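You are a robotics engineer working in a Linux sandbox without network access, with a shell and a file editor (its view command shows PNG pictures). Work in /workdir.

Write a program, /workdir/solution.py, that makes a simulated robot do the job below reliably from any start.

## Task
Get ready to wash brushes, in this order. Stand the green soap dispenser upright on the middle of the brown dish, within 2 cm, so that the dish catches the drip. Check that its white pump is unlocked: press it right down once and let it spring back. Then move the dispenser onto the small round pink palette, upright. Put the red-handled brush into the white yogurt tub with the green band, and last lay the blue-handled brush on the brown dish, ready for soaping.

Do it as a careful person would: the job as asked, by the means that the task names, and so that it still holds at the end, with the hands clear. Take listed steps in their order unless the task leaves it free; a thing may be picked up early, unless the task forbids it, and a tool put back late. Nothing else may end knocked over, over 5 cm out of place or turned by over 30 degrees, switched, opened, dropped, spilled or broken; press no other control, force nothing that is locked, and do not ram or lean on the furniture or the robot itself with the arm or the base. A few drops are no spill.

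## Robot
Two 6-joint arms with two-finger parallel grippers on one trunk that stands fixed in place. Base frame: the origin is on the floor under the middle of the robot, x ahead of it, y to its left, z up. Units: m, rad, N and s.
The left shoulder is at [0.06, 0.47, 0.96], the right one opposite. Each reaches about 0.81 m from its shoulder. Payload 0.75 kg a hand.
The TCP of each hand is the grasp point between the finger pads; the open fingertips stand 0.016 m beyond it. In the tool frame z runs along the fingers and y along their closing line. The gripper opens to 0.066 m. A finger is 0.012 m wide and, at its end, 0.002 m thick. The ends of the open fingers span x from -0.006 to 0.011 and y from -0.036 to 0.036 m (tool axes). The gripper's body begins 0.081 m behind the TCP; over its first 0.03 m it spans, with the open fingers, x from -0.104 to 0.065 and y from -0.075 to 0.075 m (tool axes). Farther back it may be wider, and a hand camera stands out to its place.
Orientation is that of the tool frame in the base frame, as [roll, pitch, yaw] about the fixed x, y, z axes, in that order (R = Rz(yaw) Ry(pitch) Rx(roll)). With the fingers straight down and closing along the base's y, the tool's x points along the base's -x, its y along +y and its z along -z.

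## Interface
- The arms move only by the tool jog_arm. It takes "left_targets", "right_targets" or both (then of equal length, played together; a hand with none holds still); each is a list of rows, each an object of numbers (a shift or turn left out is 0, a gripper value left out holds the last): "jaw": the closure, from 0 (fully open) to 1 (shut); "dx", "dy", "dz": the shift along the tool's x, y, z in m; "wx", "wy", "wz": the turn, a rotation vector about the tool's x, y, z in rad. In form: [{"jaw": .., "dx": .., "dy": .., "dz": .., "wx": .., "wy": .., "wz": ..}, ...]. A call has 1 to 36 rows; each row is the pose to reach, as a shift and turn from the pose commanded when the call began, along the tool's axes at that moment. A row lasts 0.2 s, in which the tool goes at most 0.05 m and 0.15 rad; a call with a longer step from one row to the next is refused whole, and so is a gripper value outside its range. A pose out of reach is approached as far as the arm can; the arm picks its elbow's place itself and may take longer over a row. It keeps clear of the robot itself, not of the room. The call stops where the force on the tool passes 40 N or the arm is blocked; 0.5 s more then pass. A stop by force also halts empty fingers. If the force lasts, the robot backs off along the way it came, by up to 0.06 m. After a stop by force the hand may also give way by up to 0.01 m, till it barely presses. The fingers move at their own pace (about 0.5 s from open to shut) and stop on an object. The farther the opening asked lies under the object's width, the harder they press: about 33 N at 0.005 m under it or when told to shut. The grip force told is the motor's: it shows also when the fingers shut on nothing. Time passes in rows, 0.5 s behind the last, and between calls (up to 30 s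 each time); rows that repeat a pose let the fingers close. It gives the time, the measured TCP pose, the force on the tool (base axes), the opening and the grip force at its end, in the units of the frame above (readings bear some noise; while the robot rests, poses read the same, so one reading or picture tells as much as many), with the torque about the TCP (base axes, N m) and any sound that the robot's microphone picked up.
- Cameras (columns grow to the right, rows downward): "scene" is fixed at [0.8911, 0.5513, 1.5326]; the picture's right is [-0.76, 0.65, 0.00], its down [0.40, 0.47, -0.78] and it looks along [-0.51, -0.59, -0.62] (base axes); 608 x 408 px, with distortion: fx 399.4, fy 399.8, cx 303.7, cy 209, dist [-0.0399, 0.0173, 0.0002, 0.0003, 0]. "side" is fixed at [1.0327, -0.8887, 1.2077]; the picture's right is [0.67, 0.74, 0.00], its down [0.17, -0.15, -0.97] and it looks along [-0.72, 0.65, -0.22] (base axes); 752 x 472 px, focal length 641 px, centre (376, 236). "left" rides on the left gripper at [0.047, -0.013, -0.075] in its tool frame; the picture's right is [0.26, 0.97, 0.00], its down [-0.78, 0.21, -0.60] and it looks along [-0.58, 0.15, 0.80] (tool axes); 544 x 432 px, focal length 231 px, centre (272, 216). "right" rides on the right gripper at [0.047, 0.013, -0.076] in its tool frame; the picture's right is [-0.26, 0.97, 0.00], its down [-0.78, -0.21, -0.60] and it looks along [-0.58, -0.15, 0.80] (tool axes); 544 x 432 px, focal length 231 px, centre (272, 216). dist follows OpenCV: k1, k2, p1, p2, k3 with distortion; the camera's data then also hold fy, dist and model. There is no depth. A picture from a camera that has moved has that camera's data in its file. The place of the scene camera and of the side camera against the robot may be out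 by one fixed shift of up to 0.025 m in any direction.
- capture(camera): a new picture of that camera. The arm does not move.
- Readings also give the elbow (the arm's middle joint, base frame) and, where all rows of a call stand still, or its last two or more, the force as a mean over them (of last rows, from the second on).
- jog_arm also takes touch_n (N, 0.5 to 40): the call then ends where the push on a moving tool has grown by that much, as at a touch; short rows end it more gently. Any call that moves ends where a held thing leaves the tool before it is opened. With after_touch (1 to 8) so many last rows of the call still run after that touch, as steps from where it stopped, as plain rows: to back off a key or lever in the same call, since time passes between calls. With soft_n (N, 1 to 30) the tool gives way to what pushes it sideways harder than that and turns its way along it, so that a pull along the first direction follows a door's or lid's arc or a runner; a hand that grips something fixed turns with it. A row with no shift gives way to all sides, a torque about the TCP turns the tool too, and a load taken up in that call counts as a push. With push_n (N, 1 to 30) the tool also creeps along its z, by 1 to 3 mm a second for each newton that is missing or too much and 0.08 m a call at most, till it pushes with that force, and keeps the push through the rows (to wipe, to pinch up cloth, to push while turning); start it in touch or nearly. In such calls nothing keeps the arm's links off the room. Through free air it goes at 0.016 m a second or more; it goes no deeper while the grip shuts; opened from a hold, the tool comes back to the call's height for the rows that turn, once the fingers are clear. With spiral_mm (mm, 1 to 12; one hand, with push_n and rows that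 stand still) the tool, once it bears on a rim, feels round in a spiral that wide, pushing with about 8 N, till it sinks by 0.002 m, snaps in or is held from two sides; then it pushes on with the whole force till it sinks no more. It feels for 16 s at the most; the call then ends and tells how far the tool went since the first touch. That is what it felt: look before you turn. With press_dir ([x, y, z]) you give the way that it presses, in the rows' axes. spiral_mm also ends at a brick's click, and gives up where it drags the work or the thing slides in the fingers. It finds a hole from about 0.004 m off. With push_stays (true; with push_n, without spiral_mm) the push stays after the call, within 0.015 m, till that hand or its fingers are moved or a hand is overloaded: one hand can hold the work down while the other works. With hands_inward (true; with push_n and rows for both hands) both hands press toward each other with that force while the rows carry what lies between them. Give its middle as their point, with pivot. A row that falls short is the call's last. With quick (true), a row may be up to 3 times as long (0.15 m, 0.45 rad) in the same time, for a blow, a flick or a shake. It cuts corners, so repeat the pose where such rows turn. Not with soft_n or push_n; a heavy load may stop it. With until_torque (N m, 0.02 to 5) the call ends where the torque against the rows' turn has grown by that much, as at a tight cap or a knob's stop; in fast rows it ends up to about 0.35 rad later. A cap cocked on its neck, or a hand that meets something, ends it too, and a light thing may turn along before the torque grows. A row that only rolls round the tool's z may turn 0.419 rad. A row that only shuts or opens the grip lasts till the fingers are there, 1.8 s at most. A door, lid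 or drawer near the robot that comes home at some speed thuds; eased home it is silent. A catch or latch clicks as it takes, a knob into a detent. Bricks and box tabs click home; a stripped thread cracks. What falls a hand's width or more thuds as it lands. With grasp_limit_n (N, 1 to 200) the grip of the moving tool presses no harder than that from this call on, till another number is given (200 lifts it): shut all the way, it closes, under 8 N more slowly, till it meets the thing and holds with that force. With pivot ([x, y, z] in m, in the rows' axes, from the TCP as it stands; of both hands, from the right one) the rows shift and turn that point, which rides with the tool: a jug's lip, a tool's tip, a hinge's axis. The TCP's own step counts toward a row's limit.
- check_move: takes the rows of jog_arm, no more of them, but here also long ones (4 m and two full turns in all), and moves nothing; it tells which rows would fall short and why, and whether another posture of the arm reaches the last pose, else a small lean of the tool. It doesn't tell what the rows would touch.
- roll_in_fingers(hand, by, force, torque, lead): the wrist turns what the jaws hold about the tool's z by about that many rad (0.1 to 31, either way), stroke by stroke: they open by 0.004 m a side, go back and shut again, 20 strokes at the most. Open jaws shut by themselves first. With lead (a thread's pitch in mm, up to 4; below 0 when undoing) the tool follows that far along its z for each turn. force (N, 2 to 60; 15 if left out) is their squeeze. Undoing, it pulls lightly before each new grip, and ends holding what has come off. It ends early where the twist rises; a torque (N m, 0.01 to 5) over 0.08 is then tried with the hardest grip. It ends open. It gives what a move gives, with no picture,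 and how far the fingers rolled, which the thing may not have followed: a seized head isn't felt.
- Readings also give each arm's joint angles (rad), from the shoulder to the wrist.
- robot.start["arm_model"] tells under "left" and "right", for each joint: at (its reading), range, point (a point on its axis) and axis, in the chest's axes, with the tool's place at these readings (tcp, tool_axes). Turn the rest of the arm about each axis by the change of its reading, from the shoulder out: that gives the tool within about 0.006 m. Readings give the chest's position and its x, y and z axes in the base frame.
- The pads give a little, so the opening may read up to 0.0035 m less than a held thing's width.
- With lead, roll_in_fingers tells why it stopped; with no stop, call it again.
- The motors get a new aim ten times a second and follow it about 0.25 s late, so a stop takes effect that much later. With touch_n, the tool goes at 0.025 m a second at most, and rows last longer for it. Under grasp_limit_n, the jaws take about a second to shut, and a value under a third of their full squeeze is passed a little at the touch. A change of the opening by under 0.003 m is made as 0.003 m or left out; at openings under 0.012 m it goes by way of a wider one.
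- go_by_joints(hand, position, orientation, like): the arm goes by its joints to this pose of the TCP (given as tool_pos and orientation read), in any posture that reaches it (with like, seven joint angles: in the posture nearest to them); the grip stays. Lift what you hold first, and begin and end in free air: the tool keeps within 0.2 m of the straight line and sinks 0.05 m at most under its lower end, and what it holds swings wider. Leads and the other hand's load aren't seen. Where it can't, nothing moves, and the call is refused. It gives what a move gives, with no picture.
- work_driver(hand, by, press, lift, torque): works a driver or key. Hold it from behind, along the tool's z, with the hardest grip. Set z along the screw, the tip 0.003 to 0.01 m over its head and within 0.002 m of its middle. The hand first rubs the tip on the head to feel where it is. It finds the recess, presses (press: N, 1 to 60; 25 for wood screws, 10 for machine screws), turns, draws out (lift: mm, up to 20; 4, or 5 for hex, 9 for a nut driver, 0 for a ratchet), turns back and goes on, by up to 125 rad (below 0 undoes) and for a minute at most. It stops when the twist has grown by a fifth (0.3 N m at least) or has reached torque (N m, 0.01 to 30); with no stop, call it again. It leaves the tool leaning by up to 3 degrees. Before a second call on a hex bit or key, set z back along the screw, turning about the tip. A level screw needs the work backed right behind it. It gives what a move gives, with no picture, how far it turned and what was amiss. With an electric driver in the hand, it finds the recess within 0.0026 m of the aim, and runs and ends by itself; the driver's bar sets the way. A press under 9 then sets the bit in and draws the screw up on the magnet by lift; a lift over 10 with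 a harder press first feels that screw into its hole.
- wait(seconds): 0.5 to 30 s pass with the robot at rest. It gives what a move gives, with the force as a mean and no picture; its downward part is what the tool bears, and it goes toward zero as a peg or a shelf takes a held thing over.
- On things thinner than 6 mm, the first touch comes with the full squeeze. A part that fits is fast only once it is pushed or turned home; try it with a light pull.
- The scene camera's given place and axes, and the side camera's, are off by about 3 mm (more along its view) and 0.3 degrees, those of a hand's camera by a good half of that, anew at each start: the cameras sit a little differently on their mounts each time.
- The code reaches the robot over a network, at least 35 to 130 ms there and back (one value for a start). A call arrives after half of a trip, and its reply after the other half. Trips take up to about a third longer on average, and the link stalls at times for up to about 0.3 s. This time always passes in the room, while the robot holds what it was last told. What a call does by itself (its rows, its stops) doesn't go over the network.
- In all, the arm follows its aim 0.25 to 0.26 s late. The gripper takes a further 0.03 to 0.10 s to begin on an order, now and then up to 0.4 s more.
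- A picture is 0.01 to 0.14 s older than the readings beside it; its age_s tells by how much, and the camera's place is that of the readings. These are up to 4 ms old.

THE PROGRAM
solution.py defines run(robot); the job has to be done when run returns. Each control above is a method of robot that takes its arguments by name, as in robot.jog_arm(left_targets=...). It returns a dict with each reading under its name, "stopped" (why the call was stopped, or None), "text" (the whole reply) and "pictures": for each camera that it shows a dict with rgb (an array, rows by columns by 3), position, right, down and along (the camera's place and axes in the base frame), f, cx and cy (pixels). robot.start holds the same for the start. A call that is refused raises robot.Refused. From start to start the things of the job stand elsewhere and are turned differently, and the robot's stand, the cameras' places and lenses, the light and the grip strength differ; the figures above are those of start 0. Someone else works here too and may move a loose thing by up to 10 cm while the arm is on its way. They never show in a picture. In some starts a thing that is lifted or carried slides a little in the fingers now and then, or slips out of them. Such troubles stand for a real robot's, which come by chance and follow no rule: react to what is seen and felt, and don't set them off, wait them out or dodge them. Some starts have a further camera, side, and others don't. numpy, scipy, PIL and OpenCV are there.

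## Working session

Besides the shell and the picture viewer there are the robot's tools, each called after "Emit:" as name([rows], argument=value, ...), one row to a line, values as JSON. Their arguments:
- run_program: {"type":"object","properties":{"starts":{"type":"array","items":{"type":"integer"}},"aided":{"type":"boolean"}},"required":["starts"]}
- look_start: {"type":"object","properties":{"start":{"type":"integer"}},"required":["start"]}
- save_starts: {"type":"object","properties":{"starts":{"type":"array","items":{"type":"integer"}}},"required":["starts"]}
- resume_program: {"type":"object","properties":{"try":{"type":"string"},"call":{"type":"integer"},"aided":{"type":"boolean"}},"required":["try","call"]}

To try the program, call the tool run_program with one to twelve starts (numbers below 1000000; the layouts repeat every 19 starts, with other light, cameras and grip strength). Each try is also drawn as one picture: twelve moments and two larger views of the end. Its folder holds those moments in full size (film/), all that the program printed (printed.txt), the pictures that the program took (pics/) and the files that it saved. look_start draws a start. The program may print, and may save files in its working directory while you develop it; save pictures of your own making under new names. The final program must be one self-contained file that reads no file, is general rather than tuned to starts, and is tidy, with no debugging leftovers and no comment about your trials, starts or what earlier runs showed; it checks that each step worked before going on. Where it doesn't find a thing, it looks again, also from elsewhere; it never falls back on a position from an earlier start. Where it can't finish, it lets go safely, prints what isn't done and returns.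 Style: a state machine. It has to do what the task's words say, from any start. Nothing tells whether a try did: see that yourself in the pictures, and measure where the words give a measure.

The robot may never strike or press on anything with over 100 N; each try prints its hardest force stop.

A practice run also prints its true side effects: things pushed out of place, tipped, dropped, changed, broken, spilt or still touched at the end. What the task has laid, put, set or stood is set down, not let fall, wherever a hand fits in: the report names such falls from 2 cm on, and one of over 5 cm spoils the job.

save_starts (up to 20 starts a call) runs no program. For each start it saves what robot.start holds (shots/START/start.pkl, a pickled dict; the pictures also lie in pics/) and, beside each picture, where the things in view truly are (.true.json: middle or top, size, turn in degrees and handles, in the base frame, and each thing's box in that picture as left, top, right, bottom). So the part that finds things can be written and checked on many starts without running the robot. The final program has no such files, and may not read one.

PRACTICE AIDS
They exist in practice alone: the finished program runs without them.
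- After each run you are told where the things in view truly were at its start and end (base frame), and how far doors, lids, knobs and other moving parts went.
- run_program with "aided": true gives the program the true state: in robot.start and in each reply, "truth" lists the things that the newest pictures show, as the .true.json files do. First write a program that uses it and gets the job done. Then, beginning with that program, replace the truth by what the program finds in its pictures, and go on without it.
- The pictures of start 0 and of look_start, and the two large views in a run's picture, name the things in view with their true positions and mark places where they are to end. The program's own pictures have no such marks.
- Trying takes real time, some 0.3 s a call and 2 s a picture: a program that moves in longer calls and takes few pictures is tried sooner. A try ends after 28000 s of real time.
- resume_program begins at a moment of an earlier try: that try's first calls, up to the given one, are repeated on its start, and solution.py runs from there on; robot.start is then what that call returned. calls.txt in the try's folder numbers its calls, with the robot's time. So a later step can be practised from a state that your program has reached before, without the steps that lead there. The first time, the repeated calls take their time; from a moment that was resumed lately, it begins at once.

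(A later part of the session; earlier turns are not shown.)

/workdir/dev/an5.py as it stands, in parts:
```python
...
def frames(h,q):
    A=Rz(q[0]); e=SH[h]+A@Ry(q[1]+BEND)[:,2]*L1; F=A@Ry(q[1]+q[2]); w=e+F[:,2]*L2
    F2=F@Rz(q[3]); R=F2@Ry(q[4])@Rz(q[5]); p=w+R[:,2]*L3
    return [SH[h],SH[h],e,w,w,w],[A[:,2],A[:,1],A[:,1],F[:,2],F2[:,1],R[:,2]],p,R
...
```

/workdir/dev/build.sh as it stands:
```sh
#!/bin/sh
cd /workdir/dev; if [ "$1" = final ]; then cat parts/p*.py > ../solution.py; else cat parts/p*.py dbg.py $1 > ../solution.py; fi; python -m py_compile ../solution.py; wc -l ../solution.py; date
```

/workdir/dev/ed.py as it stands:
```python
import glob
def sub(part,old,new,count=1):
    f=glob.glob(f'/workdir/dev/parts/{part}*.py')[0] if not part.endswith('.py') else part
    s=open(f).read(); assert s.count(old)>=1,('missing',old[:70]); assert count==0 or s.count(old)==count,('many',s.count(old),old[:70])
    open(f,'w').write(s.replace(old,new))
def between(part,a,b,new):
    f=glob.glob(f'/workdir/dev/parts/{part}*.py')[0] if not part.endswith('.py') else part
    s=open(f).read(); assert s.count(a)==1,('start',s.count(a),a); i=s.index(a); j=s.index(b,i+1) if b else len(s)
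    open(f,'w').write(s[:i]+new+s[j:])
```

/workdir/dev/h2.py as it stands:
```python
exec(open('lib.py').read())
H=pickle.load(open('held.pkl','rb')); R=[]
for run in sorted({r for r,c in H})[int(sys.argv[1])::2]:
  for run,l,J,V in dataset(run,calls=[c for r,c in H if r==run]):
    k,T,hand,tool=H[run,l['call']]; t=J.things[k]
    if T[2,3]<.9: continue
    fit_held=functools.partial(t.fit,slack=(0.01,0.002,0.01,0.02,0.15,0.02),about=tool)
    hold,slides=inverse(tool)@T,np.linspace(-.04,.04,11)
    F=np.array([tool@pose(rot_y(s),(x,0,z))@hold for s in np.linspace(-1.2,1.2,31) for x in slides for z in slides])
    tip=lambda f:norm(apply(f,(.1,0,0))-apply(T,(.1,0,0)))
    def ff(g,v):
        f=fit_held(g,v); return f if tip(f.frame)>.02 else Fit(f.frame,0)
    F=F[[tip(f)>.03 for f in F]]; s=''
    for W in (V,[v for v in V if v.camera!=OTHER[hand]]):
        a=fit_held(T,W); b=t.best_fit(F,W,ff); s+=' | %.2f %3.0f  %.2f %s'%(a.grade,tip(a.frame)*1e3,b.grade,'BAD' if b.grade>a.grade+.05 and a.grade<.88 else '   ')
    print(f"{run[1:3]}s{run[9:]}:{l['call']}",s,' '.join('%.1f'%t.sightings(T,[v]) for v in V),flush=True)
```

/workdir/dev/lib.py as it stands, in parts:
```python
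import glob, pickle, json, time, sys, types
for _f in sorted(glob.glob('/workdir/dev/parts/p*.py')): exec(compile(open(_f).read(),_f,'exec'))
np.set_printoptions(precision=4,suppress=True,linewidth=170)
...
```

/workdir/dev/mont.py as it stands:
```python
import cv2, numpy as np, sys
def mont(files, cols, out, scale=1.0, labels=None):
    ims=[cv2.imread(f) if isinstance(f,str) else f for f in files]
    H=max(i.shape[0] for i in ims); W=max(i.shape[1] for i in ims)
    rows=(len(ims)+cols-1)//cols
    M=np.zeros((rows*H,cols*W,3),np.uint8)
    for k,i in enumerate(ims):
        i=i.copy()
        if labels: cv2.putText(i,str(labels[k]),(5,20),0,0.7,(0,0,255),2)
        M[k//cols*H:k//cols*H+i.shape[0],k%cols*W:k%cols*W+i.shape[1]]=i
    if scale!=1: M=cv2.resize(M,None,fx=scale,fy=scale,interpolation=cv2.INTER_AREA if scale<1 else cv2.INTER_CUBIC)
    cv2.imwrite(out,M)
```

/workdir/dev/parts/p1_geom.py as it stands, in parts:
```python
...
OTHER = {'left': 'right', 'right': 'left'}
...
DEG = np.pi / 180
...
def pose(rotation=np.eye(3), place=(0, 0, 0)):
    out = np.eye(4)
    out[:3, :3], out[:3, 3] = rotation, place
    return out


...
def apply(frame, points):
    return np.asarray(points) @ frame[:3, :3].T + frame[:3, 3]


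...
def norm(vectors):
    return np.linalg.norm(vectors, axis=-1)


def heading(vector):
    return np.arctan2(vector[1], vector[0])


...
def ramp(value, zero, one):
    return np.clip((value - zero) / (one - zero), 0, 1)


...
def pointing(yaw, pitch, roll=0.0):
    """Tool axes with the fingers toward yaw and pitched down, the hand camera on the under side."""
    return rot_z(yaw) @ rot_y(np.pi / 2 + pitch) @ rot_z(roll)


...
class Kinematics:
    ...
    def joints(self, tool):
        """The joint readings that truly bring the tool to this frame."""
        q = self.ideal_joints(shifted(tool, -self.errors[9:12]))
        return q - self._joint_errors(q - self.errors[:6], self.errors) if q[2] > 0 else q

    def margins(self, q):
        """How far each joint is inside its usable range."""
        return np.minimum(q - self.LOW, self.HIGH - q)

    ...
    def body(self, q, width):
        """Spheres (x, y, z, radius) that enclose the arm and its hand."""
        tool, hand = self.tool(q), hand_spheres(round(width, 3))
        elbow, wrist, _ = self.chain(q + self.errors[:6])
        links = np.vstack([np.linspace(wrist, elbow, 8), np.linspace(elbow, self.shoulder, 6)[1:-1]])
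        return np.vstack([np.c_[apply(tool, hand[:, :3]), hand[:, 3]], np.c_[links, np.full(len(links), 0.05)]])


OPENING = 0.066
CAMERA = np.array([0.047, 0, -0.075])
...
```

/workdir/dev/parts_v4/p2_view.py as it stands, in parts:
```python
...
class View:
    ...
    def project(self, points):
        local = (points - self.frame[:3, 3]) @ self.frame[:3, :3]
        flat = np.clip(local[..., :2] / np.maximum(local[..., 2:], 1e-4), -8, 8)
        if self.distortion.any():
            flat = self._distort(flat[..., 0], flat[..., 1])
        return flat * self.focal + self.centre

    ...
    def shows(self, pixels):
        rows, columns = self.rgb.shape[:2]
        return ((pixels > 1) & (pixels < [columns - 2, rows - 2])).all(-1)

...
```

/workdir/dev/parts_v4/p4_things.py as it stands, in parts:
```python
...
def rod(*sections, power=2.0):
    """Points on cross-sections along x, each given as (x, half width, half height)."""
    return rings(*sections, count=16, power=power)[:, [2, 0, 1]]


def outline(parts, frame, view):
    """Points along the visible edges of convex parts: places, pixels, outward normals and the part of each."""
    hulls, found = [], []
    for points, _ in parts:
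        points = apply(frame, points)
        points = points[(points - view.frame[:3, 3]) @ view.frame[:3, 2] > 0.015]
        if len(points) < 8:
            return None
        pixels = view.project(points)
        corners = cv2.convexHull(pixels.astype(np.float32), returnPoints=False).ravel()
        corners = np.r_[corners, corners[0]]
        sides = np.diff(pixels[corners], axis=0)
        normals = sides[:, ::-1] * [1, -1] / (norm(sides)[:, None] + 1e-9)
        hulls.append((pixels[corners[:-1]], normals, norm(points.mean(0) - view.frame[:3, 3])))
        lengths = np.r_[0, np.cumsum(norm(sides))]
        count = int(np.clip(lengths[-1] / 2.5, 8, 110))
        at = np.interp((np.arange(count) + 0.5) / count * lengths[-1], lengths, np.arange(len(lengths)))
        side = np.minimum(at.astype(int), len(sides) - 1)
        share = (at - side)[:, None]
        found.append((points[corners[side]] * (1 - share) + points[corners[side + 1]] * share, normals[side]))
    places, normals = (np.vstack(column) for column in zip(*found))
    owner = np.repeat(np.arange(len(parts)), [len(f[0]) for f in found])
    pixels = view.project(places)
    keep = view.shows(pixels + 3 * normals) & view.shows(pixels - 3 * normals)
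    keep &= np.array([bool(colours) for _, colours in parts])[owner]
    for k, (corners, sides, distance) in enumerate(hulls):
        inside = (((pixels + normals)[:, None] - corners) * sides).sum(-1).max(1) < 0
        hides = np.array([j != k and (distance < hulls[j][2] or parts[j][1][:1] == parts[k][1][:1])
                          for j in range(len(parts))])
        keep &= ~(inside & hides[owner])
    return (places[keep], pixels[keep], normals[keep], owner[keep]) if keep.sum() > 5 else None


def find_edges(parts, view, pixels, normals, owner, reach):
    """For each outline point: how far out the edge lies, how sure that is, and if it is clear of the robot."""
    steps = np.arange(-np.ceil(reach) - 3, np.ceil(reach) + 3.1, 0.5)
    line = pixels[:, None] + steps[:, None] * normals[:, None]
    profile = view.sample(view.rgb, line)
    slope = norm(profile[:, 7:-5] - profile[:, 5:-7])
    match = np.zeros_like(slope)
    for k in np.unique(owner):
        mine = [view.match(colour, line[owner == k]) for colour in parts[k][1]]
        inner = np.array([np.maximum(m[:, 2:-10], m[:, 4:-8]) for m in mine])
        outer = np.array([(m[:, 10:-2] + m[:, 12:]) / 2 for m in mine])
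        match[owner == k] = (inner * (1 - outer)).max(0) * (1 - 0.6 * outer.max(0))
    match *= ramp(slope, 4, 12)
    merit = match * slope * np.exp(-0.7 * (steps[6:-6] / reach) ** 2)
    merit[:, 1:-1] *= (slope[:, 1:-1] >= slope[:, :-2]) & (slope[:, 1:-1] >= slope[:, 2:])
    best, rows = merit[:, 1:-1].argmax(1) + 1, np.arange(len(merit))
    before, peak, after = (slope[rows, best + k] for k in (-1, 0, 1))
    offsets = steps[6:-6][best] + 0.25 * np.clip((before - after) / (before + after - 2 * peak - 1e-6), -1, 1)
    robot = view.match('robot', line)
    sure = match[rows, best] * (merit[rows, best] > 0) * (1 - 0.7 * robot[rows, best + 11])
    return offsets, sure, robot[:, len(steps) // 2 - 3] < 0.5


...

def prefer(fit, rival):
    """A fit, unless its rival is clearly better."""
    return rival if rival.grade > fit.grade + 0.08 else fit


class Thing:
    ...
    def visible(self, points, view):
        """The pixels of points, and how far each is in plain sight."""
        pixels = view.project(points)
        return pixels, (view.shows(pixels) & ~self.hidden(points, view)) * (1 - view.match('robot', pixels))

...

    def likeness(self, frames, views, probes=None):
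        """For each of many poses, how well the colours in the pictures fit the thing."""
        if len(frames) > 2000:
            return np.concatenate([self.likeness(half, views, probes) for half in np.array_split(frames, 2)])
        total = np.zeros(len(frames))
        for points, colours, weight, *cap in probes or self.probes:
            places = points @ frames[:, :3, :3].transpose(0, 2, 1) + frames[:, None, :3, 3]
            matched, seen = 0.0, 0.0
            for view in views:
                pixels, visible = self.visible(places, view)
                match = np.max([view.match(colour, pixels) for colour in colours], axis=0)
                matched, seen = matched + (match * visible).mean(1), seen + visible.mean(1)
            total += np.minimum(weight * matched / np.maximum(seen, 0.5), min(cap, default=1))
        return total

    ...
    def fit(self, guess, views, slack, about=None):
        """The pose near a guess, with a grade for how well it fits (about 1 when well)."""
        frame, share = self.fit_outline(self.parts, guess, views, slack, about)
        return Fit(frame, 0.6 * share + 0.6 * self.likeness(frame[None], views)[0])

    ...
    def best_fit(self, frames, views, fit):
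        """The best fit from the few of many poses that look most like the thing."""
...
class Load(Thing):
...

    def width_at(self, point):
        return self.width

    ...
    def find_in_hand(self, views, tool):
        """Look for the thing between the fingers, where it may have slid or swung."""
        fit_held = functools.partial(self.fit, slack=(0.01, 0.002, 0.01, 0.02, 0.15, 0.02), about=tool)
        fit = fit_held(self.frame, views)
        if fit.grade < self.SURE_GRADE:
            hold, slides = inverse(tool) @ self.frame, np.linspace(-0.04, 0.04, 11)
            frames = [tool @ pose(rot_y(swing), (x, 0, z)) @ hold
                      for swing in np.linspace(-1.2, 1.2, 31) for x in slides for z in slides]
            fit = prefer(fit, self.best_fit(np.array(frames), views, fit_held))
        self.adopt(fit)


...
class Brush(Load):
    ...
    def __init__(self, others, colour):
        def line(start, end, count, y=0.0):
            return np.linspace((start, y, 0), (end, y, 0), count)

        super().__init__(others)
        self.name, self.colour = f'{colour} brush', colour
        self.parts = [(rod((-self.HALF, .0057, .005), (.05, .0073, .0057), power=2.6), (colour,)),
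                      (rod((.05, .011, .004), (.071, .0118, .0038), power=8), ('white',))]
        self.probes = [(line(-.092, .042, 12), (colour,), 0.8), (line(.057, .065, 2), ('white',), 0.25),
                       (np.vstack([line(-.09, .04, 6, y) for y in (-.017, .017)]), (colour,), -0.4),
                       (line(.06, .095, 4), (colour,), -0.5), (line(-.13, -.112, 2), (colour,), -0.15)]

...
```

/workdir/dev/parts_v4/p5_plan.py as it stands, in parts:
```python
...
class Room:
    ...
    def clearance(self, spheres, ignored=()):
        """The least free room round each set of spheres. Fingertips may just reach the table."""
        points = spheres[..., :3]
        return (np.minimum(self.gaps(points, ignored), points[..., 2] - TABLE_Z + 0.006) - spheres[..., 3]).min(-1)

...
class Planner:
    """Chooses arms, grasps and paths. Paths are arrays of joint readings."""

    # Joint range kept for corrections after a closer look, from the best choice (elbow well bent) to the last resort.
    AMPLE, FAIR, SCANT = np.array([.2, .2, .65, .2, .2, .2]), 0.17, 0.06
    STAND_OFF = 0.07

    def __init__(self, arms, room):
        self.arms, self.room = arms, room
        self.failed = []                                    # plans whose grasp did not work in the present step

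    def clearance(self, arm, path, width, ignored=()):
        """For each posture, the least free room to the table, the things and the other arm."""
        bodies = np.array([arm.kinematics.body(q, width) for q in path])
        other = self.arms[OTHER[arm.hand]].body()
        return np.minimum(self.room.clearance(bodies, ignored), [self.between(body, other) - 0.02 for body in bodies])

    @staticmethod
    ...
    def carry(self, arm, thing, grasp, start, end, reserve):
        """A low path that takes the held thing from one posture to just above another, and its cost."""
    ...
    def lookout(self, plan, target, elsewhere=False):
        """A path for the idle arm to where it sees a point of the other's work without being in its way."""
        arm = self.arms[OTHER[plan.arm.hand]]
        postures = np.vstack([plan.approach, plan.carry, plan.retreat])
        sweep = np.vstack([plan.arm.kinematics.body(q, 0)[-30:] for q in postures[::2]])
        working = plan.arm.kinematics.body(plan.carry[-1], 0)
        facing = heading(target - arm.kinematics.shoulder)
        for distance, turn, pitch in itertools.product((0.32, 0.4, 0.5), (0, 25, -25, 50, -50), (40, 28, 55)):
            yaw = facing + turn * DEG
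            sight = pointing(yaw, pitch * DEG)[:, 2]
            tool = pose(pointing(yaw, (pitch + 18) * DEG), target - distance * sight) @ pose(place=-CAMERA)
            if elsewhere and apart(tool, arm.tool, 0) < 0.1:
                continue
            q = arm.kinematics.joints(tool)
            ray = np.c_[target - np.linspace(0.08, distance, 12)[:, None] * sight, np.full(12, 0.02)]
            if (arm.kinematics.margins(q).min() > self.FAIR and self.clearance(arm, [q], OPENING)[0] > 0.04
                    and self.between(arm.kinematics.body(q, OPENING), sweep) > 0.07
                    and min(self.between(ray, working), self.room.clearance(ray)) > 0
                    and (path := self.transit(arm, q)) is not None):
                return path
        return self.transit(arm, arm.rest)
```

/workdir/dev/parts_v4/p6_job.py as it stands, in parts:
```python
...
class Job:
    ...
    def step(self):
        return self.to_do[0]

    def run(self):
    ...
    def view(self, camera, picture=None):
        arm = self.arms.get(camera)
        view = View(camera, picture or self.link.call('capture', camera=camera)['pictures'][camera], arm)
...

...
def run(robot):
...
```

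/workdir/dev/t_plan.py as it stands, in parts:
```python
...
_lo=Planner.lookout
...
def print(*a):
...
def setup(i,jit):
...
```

View /workdir/view/a.png

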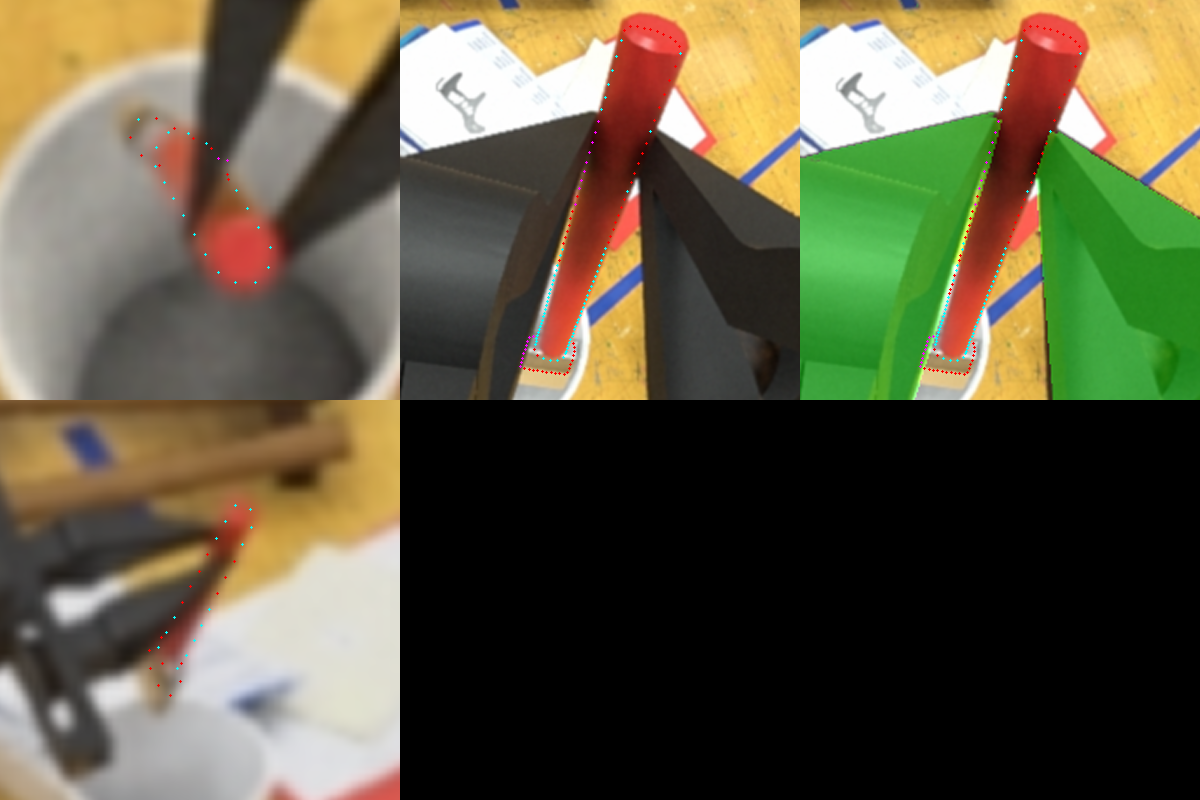

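```bash
cd /workdir/dev; export OMP_NUM_THREADS=1 OPENBLAS_NUM_THREADS=1
python - <<'E'
from ed import *
between('p4','def outline(parts, frame, view):','def find_edges','''def outline(parts, frame, view):
    """Points along the visible edges of convex parts: places, pixels, outward normals and the part of each."""
    hulls, found = [], []
    distances = [norm(apply(frame, points.mean(0)) - view.frame[:3, 3]) for points, _ in parts]
    for k, (points, _) in enumerate(parts):
        points = apply(frame, points)
        points = points[(points - view.frame[:3, 3]) @ view.frame[:3, 2] > 0.015]
        if len(points) < 8:
            continue
        pixels = view.project(points)
        corners = cv2.convexHull(pixels.astype(np.float32), returnPoints=False).ravel()
        corners = np.r_[corners, corners[0]]
        sides = np.diff(pixels[corners], axis=0)
        normals = sides[:, ::-1] * [1, -1] / (norm(sides)[:, None] + 1e-9)
        hulls.append((k, pixels[corners[:-1]], normals))
        lengths = np.r_[0, np.cumsum(norm(sides))]
        count = int(np.clip(lengths[-1] / 2.5, 8, 110))
        at = np.interp((np.arange(count) + 0.5) / count * lengths[-1], lengths, np.arange(len(lengths)))
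        side = np.minimum(at.astype(int), len(sides) - 1)
        share = (at - side)[:, None]
        found.append((points[corners[side]] * (1 - share) + points[corners[side + 1]] * share, normals[side],
                      np.full(count, k)))
    if not found:
        return None
    places, normals, owner = (np.concatenate(column) for column in zip(*found))
    pixels = view.project(places)
    keep = view.shows(pixels + 3 * normals) & view.shows(pixels - 3 * normals)
    keep &= np.array([bool(colours) for _, colours in parts])[owner]
    for k, corners, sides in hulls:
        inside = (((pixels + normals)[:, None] - corners) * sides).sum(-1).max(1) < 0
        hides = np.array([j != k and (distances[k] < distances[j] or parts[j][1][:1] == parts[k][1][:1])
                          for j in range(len(parts))])
        keep &= ~(inside & hides[owner])
    return (places[keep], pixels[keep], normals[keep], owner[keep]) if keep.sum() > 5 else None


''')
sub('p4','''                match = np.max([view.match(colour, pixels) for colour in colours], axis=0)
                matched, seen = matched + (match * visible).mean(1), seen + visible.mean(1)
''','''                visible *= self.aspect(frames, view)[:, None]
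                match = np.max([view.match(colour, pixels) for colour in colours], axis=0)
                matched, seen = matched + (match * visible).mean(1), seen + visible.mean(1)
''')
sub('p4','''    def likeness(self, frames, views, probes=None):''','''    def aspect(self, frames, view):
        """For each of many poses, how much a picture can tell about it."""
        return np.ones(len(frames))

    def likeness(self, frames, views, probes=None):''')
sub('p4','''    def width_at(self, point):
        return self.FERRULE_WIDTH''','''    def aspect(self, frames, view):
        """Seen end on, the brush hides itself."""
        sights = frames[:, :3, 3] - view.frame[:3, 3]
        return ramp(norm(np.cross(sights, frames[:, :3, 0])) / norm(sights), 0.15, 0.35)

    def width_at(self, point):
        return self.FERRULE_WIDTH''')
sub('p4',"(rod((-self.HALF, .0057, .005), (.05, .0073, .0057), power=2.6), (colour,))","(rod(*np.linspace((-self.HALF, .0057, .005), (.05, .0073, .0057), 6), power=2.6), (colour,))")
E
(python h2.py 0 > o1 & python h2.py 1 > o2; wait); sort o1 o2 > h2_B.txt; paste <(cut -c1-33 h2_base.txt) h2_B.txt
```

```text
10s1:111  | 1.12   0  0.65     | 	10s1:111  | 1.10   0  0.71     | 1.04   1  0.73     1.0 1.0 1.0
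10s1:90  | 0.74   1  0.47     | 0	10s1:90  | 0.71   2  0.59     | 0.71   2  0.59     1.0 1.0 0.0
10s5:91  | 0.93   0  0.66     | 0	10s5:91  | 0.91   1  0.62     | 0.90   1  0.85     0.7 1.0 1.0
10s7:89  | 0.86   0  0.47     | 0	10s7:89  | 0.84   0  0.64     | 0.70   1  0.56     1.0 0.6 0.9
10s9:90  | 0.84   0  0.56     | 0	10s9:90  | 0.84   1  0.67     | 0.81   1  0.68     1.0 1.0 0.9
11s10:114  | 0.87   0  0.48     |	11s10:114  | 0.83   1  0.69     | 0.83   1  0.69     0.9 0.6 0.0
11s11:91  | 0.53   6  0.58 BAD | 	11s11:91  | 0.67   3  0.74 BAD | 0.67   3  0.74 BAD 1.0 0.6 0.0
11s11:95  | 0.54   6  0.58     | 	11s11:95  | 0.69   4  0.68     | 0.69   4  0.68     1.0 0.6 0.0
11s11:99  | 0.60   4  0.59     | 	11s11:99  | 0.74   3  0.76     | 0.74   3  0.76     1.0 0.6 0.0
11s12:116  | 0.89   0  0.59     |	11s12:116  | 0.84   0  0.62     | 0.92   0  0.79     1.0 1.0 1.0
11s13:96  | 1.01   0  0.91     | 	11s13:96  | 0.89   0  0.65     | 0.89   0  0.65     1.0 1.0 0.0
11s14:109  | 0.93   0  0.55     |	11s14:109  | 0.91   0  0.55     | 0.86   2  0.61     0.4 0.6 1.0
11s8:95  | 0.87   0  0.69     | 0	11s8:95  | 0.86   0  0.67     | 0.81   2  0.77     1.0 1.0 0.8
14s23:127  | 0.96   0  0.74     |	14s23:127  | 0.96   1  0.79     | 0.96   3  1.00     1.0 0.6 0.9
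14s27:152  | 0.74   0  0.56     |	14s27:152  | 0.83   0  0.60     | 0.78   2  0.68     1.0 1.0 0.9
14s28:120  | 1.03   0  0.42     |	14s28:120  | 1.01   0  0.41     | 0.97   0  0.78     1.0 1.0 1.0
14s37:121  | 0.93   0  0.47     |	14s37:121  | 0.95   0  0.47     | 1.06   1  0.86     1.0 0.5 1.0
15s20:101  | 0.76   3  0.43     |	15s20:101  | 0.74   2  0.53     | 0.74   2  0.53     1.0 1.0 0.0
15s21:103  | 0.83   0  0.54     |	15s21:103  | 0.85   0  0.55     | 0.77   1  0.61     1.0 0.6 0.9
15s22:126  | 0.98   0  0.58     |	15s22:126  | 0.95   1  0.60     | 0.95   1  0.78     1.0 1.0 0.9
15s24:104  | 0.79   1  0.54     |	15s24:104  | 0.81   2  0.71     | 0.77   3  0.68     1.0 1.0 0.9
15s25:103  | 0.68   2  0.66     |	15s25:103  | 0.74   2  0.78     | 0.74   2  0.78     1.0 0.6 0.0
15s26:111  | 1.01   0  0.75     |	15s26:111  | 1.01   1  0.83     | 0.97   1  0.87     1.0 0.6 0.9
15s29:127  | 0.89   0  0.66     |	15s29:127  | 0.87   0  0.49     | 0.87   0  0.49     1.0 0.6 0.0
15s30:106  | 0.91   1  0.67     |	15s30:106  | 0.90   1  0.68     | 0.90   1  0.68     1.0 0.8 0.0
15s30:110  | 0.74   0  0.60     |	15s30:110  | 0.76   2  0.60     | 0.76   2  0.60     1.0 0.8 0.0
16s8:213  | 0.81   0  0.56     | 	16s8:213  | 0.88   1  0.60     | 0.92   1  0.66     0.9 1.0 1.0
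18s44:105  | 0.82   0  0.64     |	18s44:105  | 0.83   6  0.82     | 0.83   6  0.82     1.0 0.6 0.0
23s35:103  | 1.02   2  0.62     |	23s35:103  | 0.92   1  0.64     | 0.92   1  0.64     1.0 1.0 0.0
23s54:103  | 0.30   4  0.77 BAD |	23s54:103  | 0.70   4  0.71     | 0.70   4  0.71     1.0 1.0 0.0
23s54:154  | 0.94   0  0.55     |	23s54:154  | 0.92   0  0.73     | 0.76   2  0.56     0.8 0.5 0.9
```

```bash
cd /workdir/dev; export OMP_NUM_THREADS=1 OPENBLAS_NUM_THREADS=1; cat t_plan.py; cat tp.sh; time python x2.py
```

```text
"""Runs the whole state machine on a kinematic mock with perfect perception."""
exec(open('lib.py').read())
class Mock:
    Refused=Refused
    def __init__(s,start): s.start=start; s.r=dict(start); s.K=kins(start); s.n=0; s.rows=0
    def go_by_joints(s,**k): return dict(s.r,stopped=None,text='')
def fake_follow(self,path,pace=0.03,learn=True,width=None):
    T=self.kinematics.chain(path[-1])[2]; r=self.link.readings; self.link.robot.n+=1
    r[self.hand+'_tool_pos']=T[:3,3]; r[self.hand+'_orientation']=Rotation.from_matrix(T[:3,:3]).as_euler('xyz')
    if width is not None: r[self.hand+'_grip_width']=width
Arm.follow=fake_follow
def fake_grip(self,w,squeeze=False): t=J.step.thing if squeeze else 0; self.link.readings[self.hand+'_grip_width']=t.width_at(apply(inverse(t.frame),self.tool[:3,3])) if squeeze else w
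Arm.grip=fake_grip
Job.view=lambda *a:None
import warnings; warnings.simplefilter('ignore')
def find(self,*a,**k): self.seen=True; return 1
Thing.find=Load.find_in_hand=find; Brush.map_decoys=lambda *a:0; PutIn.find_result=lambda *a:1; Dispenser.pump_is_up=lambda *a:True
def mc(self,v): self.table=CELLS[...,0]>.3
Room.map_clutter=mc; Room.carve=lambda *a:0
OUT=[]
_take=Job.take
def take(self):
    p=self.plan; t=self.to_do[0].thing; K=p.arm.kinematics
    hs=[apply(K.tool(q)@inverse(p.grasp),t.skin)[:,2].min()-TABLE_Z for q in p.carry]
    OUT.append('%s:%s x%.0f p%.0f>%.0f h%.0f m%.2f'%(t.name[:1],p.arm.hand[0].upper(),p.grasp[0,3]*1e3,-np.arcsin(K.tool(p.approach[-1])[2,2])/DEG,-np.arcsin(K.tool(p.retreat[0])[2,2])/DEG,max(hs)*1e3,min(K.margins(q).min() for q in p.carry)))
    return _take(self)
Job.take=take
def press(self):
    p=self.plan; OUT.append('P:%s p%.0f'%(p.arm.hand[0].upper(),-np.arcsin(p.grasp[2,2])/DEG)); self.draw_near(0); self.finish_step(); return State.CHOOSE
Job.press=press
_lo=Planner.lookout
def lookout(self,plan,target,e=False):
    p=_lo(self,plan,target,e)
    if p is None or np.allclose(p[-1],self.arms[OTHER[plan.arm.hand]].rest): OUT.append('nolook')
    return p
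Planner.lookout=lookout
import builtins
def print(*a):
    if not a[0].startswith('Done'): OUT.append(' '.join(map(str,a)))
def setup(i,jit):
    global J
    T=truth(i%40); J=Job(Mock(shot(i%40))); rng=np.random.default_rng(i)
    for t,n in zip(J.things,NAMES):
        d=T[n]; c=np.array(d['centre']); t.seen=True
        t.frame=pose(rot_z((d['yaw']+(180 if n==NAMES[0] else 0))*DEG*(t.turns>1)),[*c[:2],TABLE_Z])@t.rests[0]
    for t in J.things if jit else []:
        for _ in range(30):
            a=rng.uniform(0,7); F=nudged(t.frame,np.r_[jit*rng.uniform(.3,1)*rot_z(a)[:,0],0,0,rng.normal()*.4])
            sk=apply(F,t.skin)
            if J.room.gaps(sk,[t]).min()>.015 and F[0,3]>.34 and F[0,3]<.7: t.frame=F; break
    return J
if __name__=='__main__':
  jit=float(sys.argv[1])
  for i in eval(sys.argv[2]):
    if len(truth(i%40))<7: continue
    setup(i,jit); OUT.clear(); t0=time.time(); J.run()
    builtins.print(i,'%.0fs'%(time.time()-t0),' | '.join(dict.fromkeys(OUT))[:420],flush=True)
#!/bin/sh
cd /workdir/dev; export OMP_NUM_THREADS=1 OPENBLAS_NUM_THREADS=1
timeout 540 python t_plan.py $1 "range($2,$3,2)" > o1 2>&1 & timeout 540 python t_plan.py $1 "range($2+1,$3,2)" > o2 2>&1; wait; sort -n o1 o2 | sed 's/s:\(.\) x-\?0 p/\1/g; s/ m0\.[0-9]*//g'
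1 put the red brush into [0.62 0.22 1.02] {'j2': 44, 'clear': 1}
6 put the red brush into [0.64 0.14 1.02] {'j2': 43, 'clear': 2}
11 stand the dispenser on [ 0.52 -0.19  0.9 ] {'clear': 11, 'j2': 33, 'room': 1}
11 put the red brush into [0.64 0.19 1.03] {'j2': 44, 'ray': 1}
13 put the red brush into [0.57 0.27 1.02] {'j2': 44, 'clear': 1}
17 stand the dispenser on [ 0.39 -0.28  0.9 ] {'j2': 34, 'clear': 9, 'ray': 2}
real	3m3.501s
user	3m3.347s
sys	0m0.088s
```

```bash
cd /workdir/dev; export OMP_NUM_THREADS=1 OPENBLAS_NUM_THREADS=1
cat > x3.py <<'E'
import sys; W=sys.argv[1]; sys.argv=['x','0','[]']
exec(open('t_plan.py').read())
def lookout(self,plan,target,e=False):
    p=_lo(self,plan,target,e); arm=self.arms[OTHER[plan.arm.hand]]
    if p is None or np.allclose(p[-1],arm.rest):
        postures=np.vstack([plan.approach,plan.carry,plan.retreat]); sweep=np.vstack([plan.arm.kinematics.body(q,0)[-30:] for q in postures[::2]]); working=plan.arm.kinematics.body(plan.carry[-1],0); facing=heading(target-arm.kinematics.shoulder); ok=[]
        for distance,turn,pitch in itertools.product((.32,.4,.5,.6,.7),(0,12,-12,25,-25),(40,28,20,12)):
            yaw=facing+turn*DEG; sight=pointing(yaw,pitch*DEG)[:,2]; tool=pose(pointing(yaw,(pitch+18)*DEG),target-distance*sight)@pose(place=-CAMERA); q=arm.kinematics.joints(tool)
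            ray=np.c_[target-np.linspace(.08,distance,12)[:,None]*sight,np.full(12,.02)]; m=arm.kinematics.margins(q)
            r='j%d'%m.argmin() if m.min()<=self.FAIR else 'clear' if self.clearance(arm,[q],OPENING)[0]<=.04 else 'sweep' if self.between(arm.kinematics.body(q,OPENING),sweep)<=.07 else 'ray' if self.between(ray,working)<=0 else 'room' if self.room.clearance(ray)<=0 else 'ok'
            if r=='ok': ok.append((distance,turn,pitch))
        builtins.print(i,J.step.words[:22],target.round(2),ok[:14],flush=True)
    return p
Planner.lookout=lookout
for i in eval(W): setup(i,0).run()
E
python x3.py "[1,6,11]" > o1 & python x3.py "[13,17,16]" > o2; wait; cat o1 o2
```

```text
1 put the red brush into [0.62 0.22 1.02] [(0.4, 25, 12), (0.5, 12, 28), (0.5, 12, 20), (0.5, 12, 12), (0.5, 25, 20), (0.5, 25, 12), (0.6, 0, 28), (0.6, 0, 20), (0.6, 0, 12), (0.6, 12, 28), (0.6, 12, 20), (0.6, 12, 12), (0.6, -12, 12), (0.6, 25, 20)]
6 put the red brush into [0.64 0.14 1.02] [(0.4, 12, 20), (0.4, 12, 12), (0.4, 25, 20), (0.4, 25, 12), (0.5, 12, 28), (0.5, 12, 20), (0.5, 12, 12), (0.5, 25, 20), (0.5, 25, 12), (0.6, 12, 28), (0.6, 12, 20), (0.6, 12, 12), (0.6, 25, 20), (0.6, 25, 12)]
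11 stand the dispenser on [ 0.52 -0.19  0.9 ] [(0.5, -12, 12), (0.6, -12, 20), (0.6, -12, 12), (0.6, -25, 28), (0.7, -12, 28), (0.7, -12, 20), (0.7, -12, 12), (0.7, -25, 28)]
11 put the red brush into [0.64 0.19 1.03] [(0.32, 12, 20), (0.32, 12, 12), (0.32, 25, 12), (0.4, 0, 12), (0.4, 12, 20), (0.4, 12, 12), (0.4, 25, 12), (0.5, 12, 28), (0.5, 12, 20), (0.5, 12, 12), (0.5, 25, 20), (0.5, 25, 12), (0.6, 0, 12), (0.6, 12, 28)]
13 put the red brush into [0.57 0.27 1.02] [(0.4, 12, 20), (0.4, 12, 12), (0.4, 25, 12), (0.5, 0, 20), (0.5, 0, 12), (0.5, 12, 20), (0.5, 12, 12), (0.5, -12, 12), (0.5, 25, 20), (0.5, 25, 12), (0.6, 0, 28), (0.6, 0, 20), (0.6, 0, 12), (0.6, 12, 28)]
17 stand the dispenser on [ 0.39 -0.28  0.9 ] [(0.5, -12, 12), (0.6, -12, 12), (0.6, -25, 28), (0.6, -25, 20), (0.6, -25, 12), (0.7, -12, 12), (0.7, -25, 28), (0.7, -25, 20), (0.7, -25, 12)]
```

```bash
cd /workdir/dev; export OMP_NUM_THREADS=1 OPENBLAS_NUM_THREADS=1
python - <<'E'
from ed import *
sub('p5','''    STAND_OFF = 0.07
''','''    STAND_OFF = 0.07
    # Posts for the idle hand's camera, best first: distance from the target, and turn and pitch in degrees.
    POSTS = [*itertools.product((0.32, 0.4, 0.5), (0, 25, -25, 50, -50), (40, 28, 55)),
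             *itertools.product((0.4, 0.5, 0.6), (12, -12, 25, -25), (28, 20))]
''')
sub('p5','in itertools.product((0.32, 0.4, 0.5), (0, 25, -25, 50, -50), (40, 28, 55)):','in self.POSTS:')
sub('p4','''def prefer(fit, rival):
    """A fit, unless its rival is clearly better."""
    return rival if rival.grade > fit.grade + 0.08 else fit''','''def prefer(fit, rival, margin=0.08):
    """A fit, unless its rival is clearly better."""
    return rival if rival.grade > fit.grade + margin else fit''')
sub('p4',"fit = prefer(fit, self.best_fit(np.array(frames), views, fit_held))","fit = prefer(fit, self.best_fit(np.array(frames), views, fit_held), 0.14)")
E
ls data | wc -l
mkdir -p /tmp/old && sed 's#/workdir/dev/parts/#/workdir/dev/parts_v4/#' lib.py > lib_old.py && sed "s/open('lib.py')/open('lib_old.py')/" e3.py > e3_old.py
(timeout 560 python e3.py "[4,5]" "01[45]*" > o1 2>&1 & timeout 560 python e3_old.py "[4,5]" "01[45]*" > o2 2>&1; wait); echo NEW; cat o1; echo OLD; cat o2
```

```text
46
NEW
OLD
```

```bash
cd /workdir/dev; export OMP_NUM_THREADS=1 OPENBLAS_NUM_THREADS=1; ls data | tr '\n' ' '
(timeout 2400 python e3.py "[4,5]" "015*" > o1 2>&1 & timeout 2400 python e3_old.py "[4,5]" "015*" > o2 2>&1; wait); echo NEW; cat o1; echo OLD; cat o2
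```

```text
007_start8.pkl 009_start0.pkl 009_start1.pkl 009_start2.pkl 009_start3.pkl 009_start4.pkl 009_start6.pkl 010_start1.pkl 010_start5.pkl 010_start7.pkl 010_start9.pkl 011_start10.pkl 011_start11.pkl 011_start12.pkl 011_start13.pkl 011_start14.pkl 011_start8.pkl 012_start15.pkl 012_start16.pkl 012_start17.pkl 012_start18.pkl 013_start15.pkl 013_start16.pkl 013_start17.pkl 013_start18.pkl 014_start23.pkl 014_start27.pkl 014_start28.pkl 014_start37.pkl 015_start20.pkl 015_start21.pkl 015_start22.pkl 015_start24.pkl 015_start25.pkl 015_start26.pkl 015_start29.pkl 015_start30.pkl 016_start11.pkl 016_start15.pkl 016_start16.pkl 016_start2.pkl 016_start8.pkl 016_start9.pkl 018_start44.pkl 023_start35.pkl 023_start54.pkl NEW
wash brush 129 true [0.74 0.84 0.89 1.11] err [2.77 4.36 5.27 6.48] false [0.63 0.81 0.9  0.92] search [0.55 0.79 0.89 1.12] lean 0.0
  low [('15s25:28', 0.44, 0.0), ('15s25:74', 0.64, 0.2), ('15s29:75', 0.68, 0.3), ('15s26:106', 0.74, 1.6), ('15s26:28', 0.83, 0.6)]
  false [('15s24:89', 0.92), ('15s24:74', 0.91), ('15s24:70', 0.9), ('15s24:20', 0.9)]
  wrong [('15s25:28', 0.67, 368), ('15s25:35', 0.99, 22), ('15s25:74', 0.64, 311), ('15s26:74', 0.79, 39), ('15s29:75', 0.81, 284), ('15s29:122', 0.82, 403)]
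glaze brush 204 true [0.78 0.8  0.92 1.06] err [ 2.62  4.49  7.84 10.12] false [0.5  0.67 0.77 0.86] search [0.31 0.51 0.92 1.07] lean 2.0
  low [('15s29:134', 0.26, 0.0), ('15s25:44', 0.33, 0.1), ('15s29:75', 0.53, 0.1), ('15s30:101', 0.54, 0.0), ('15s25:39', 0.59, 0.1)]
  false [('15s26:166', 0.86), ('15s29:171', 0.85), ('15s25:35', 0.83), ('15s26:170', 0.81)]
  wrong [('15s21:111', 0.88, 156), ('15s21:120', 0.77, 102), ('15s22:44', 0.87, 164), ('15s22:126', 0.65, 241), ('15s24:94', 1.08, 15), ('15s24:104', 0.87, 78), ('15s25:20', 1.08, 28), ('15s25:24', 1.08, 28)]
OLD
wash brush 129 true [0.74 0.81 0.89 1.11] err [2.81 4.4  6.4  6.85] false [0.64 0.81 0.87 0.92] search [0.53 0.81 0.89 1.11] lean 0.0
  low [('15s25:28', 0.44, 0.0), ('15s25:74', 0.66, 0.2), ('15s29:75', 0.69, 0.3), ('15s26:106', 0.74, 1.6), ('15s29:122', 0.78, 1.2)]
  false [('15s24:89', 0.92), ('15s24:74', 0.89), ('15s24:70', 0.87), ('15s24:20', 0.86)]
  wrong [('15s25:28', 0.65, 310), ('15s25:35', 0.99, 22), ('15s29:75', 0.83, 284), ('15s29:122', 0.83, 403)]
glaze brush 204 true [0.77 0.8  0.93 1.06] err [ 2.6   4.58  8.79 17.25] false [0.49 0.69 0.82 0.95] search [0.31 0.42 0.93 1.06] lean 2.0
  low [('15s29:134', 0.26, 0.0), ('15s25:44', 0.35, 0.1), ('15s30:101', 0.47, 0.0), ('15s29:75', 0.57, 0.1), ('15s25:39', 0.59, 0.1)]
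  false [('15s24:151', 0.95), ('15s25:35', 0.86), ('15s26:166', 0.85), ('15s26:170', 0.85)]
  wrong [('15s21:111', 0.88, 156), ('15s21:120', 0.78, 102), ('15s22:44', 0.87, 164), ('15s22:126', 0.66, 242), ('15s24:104', 0.88, 78), ('15s25:20', 1.06, 28), ('15s25:24', 1.06, 28), ('15s25:28', 0.88, 157)]
```

```bash
cd /workdir/dev; ./build.sh
```

```text
1922 ../solution.py
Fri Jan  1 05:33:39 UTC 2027
```

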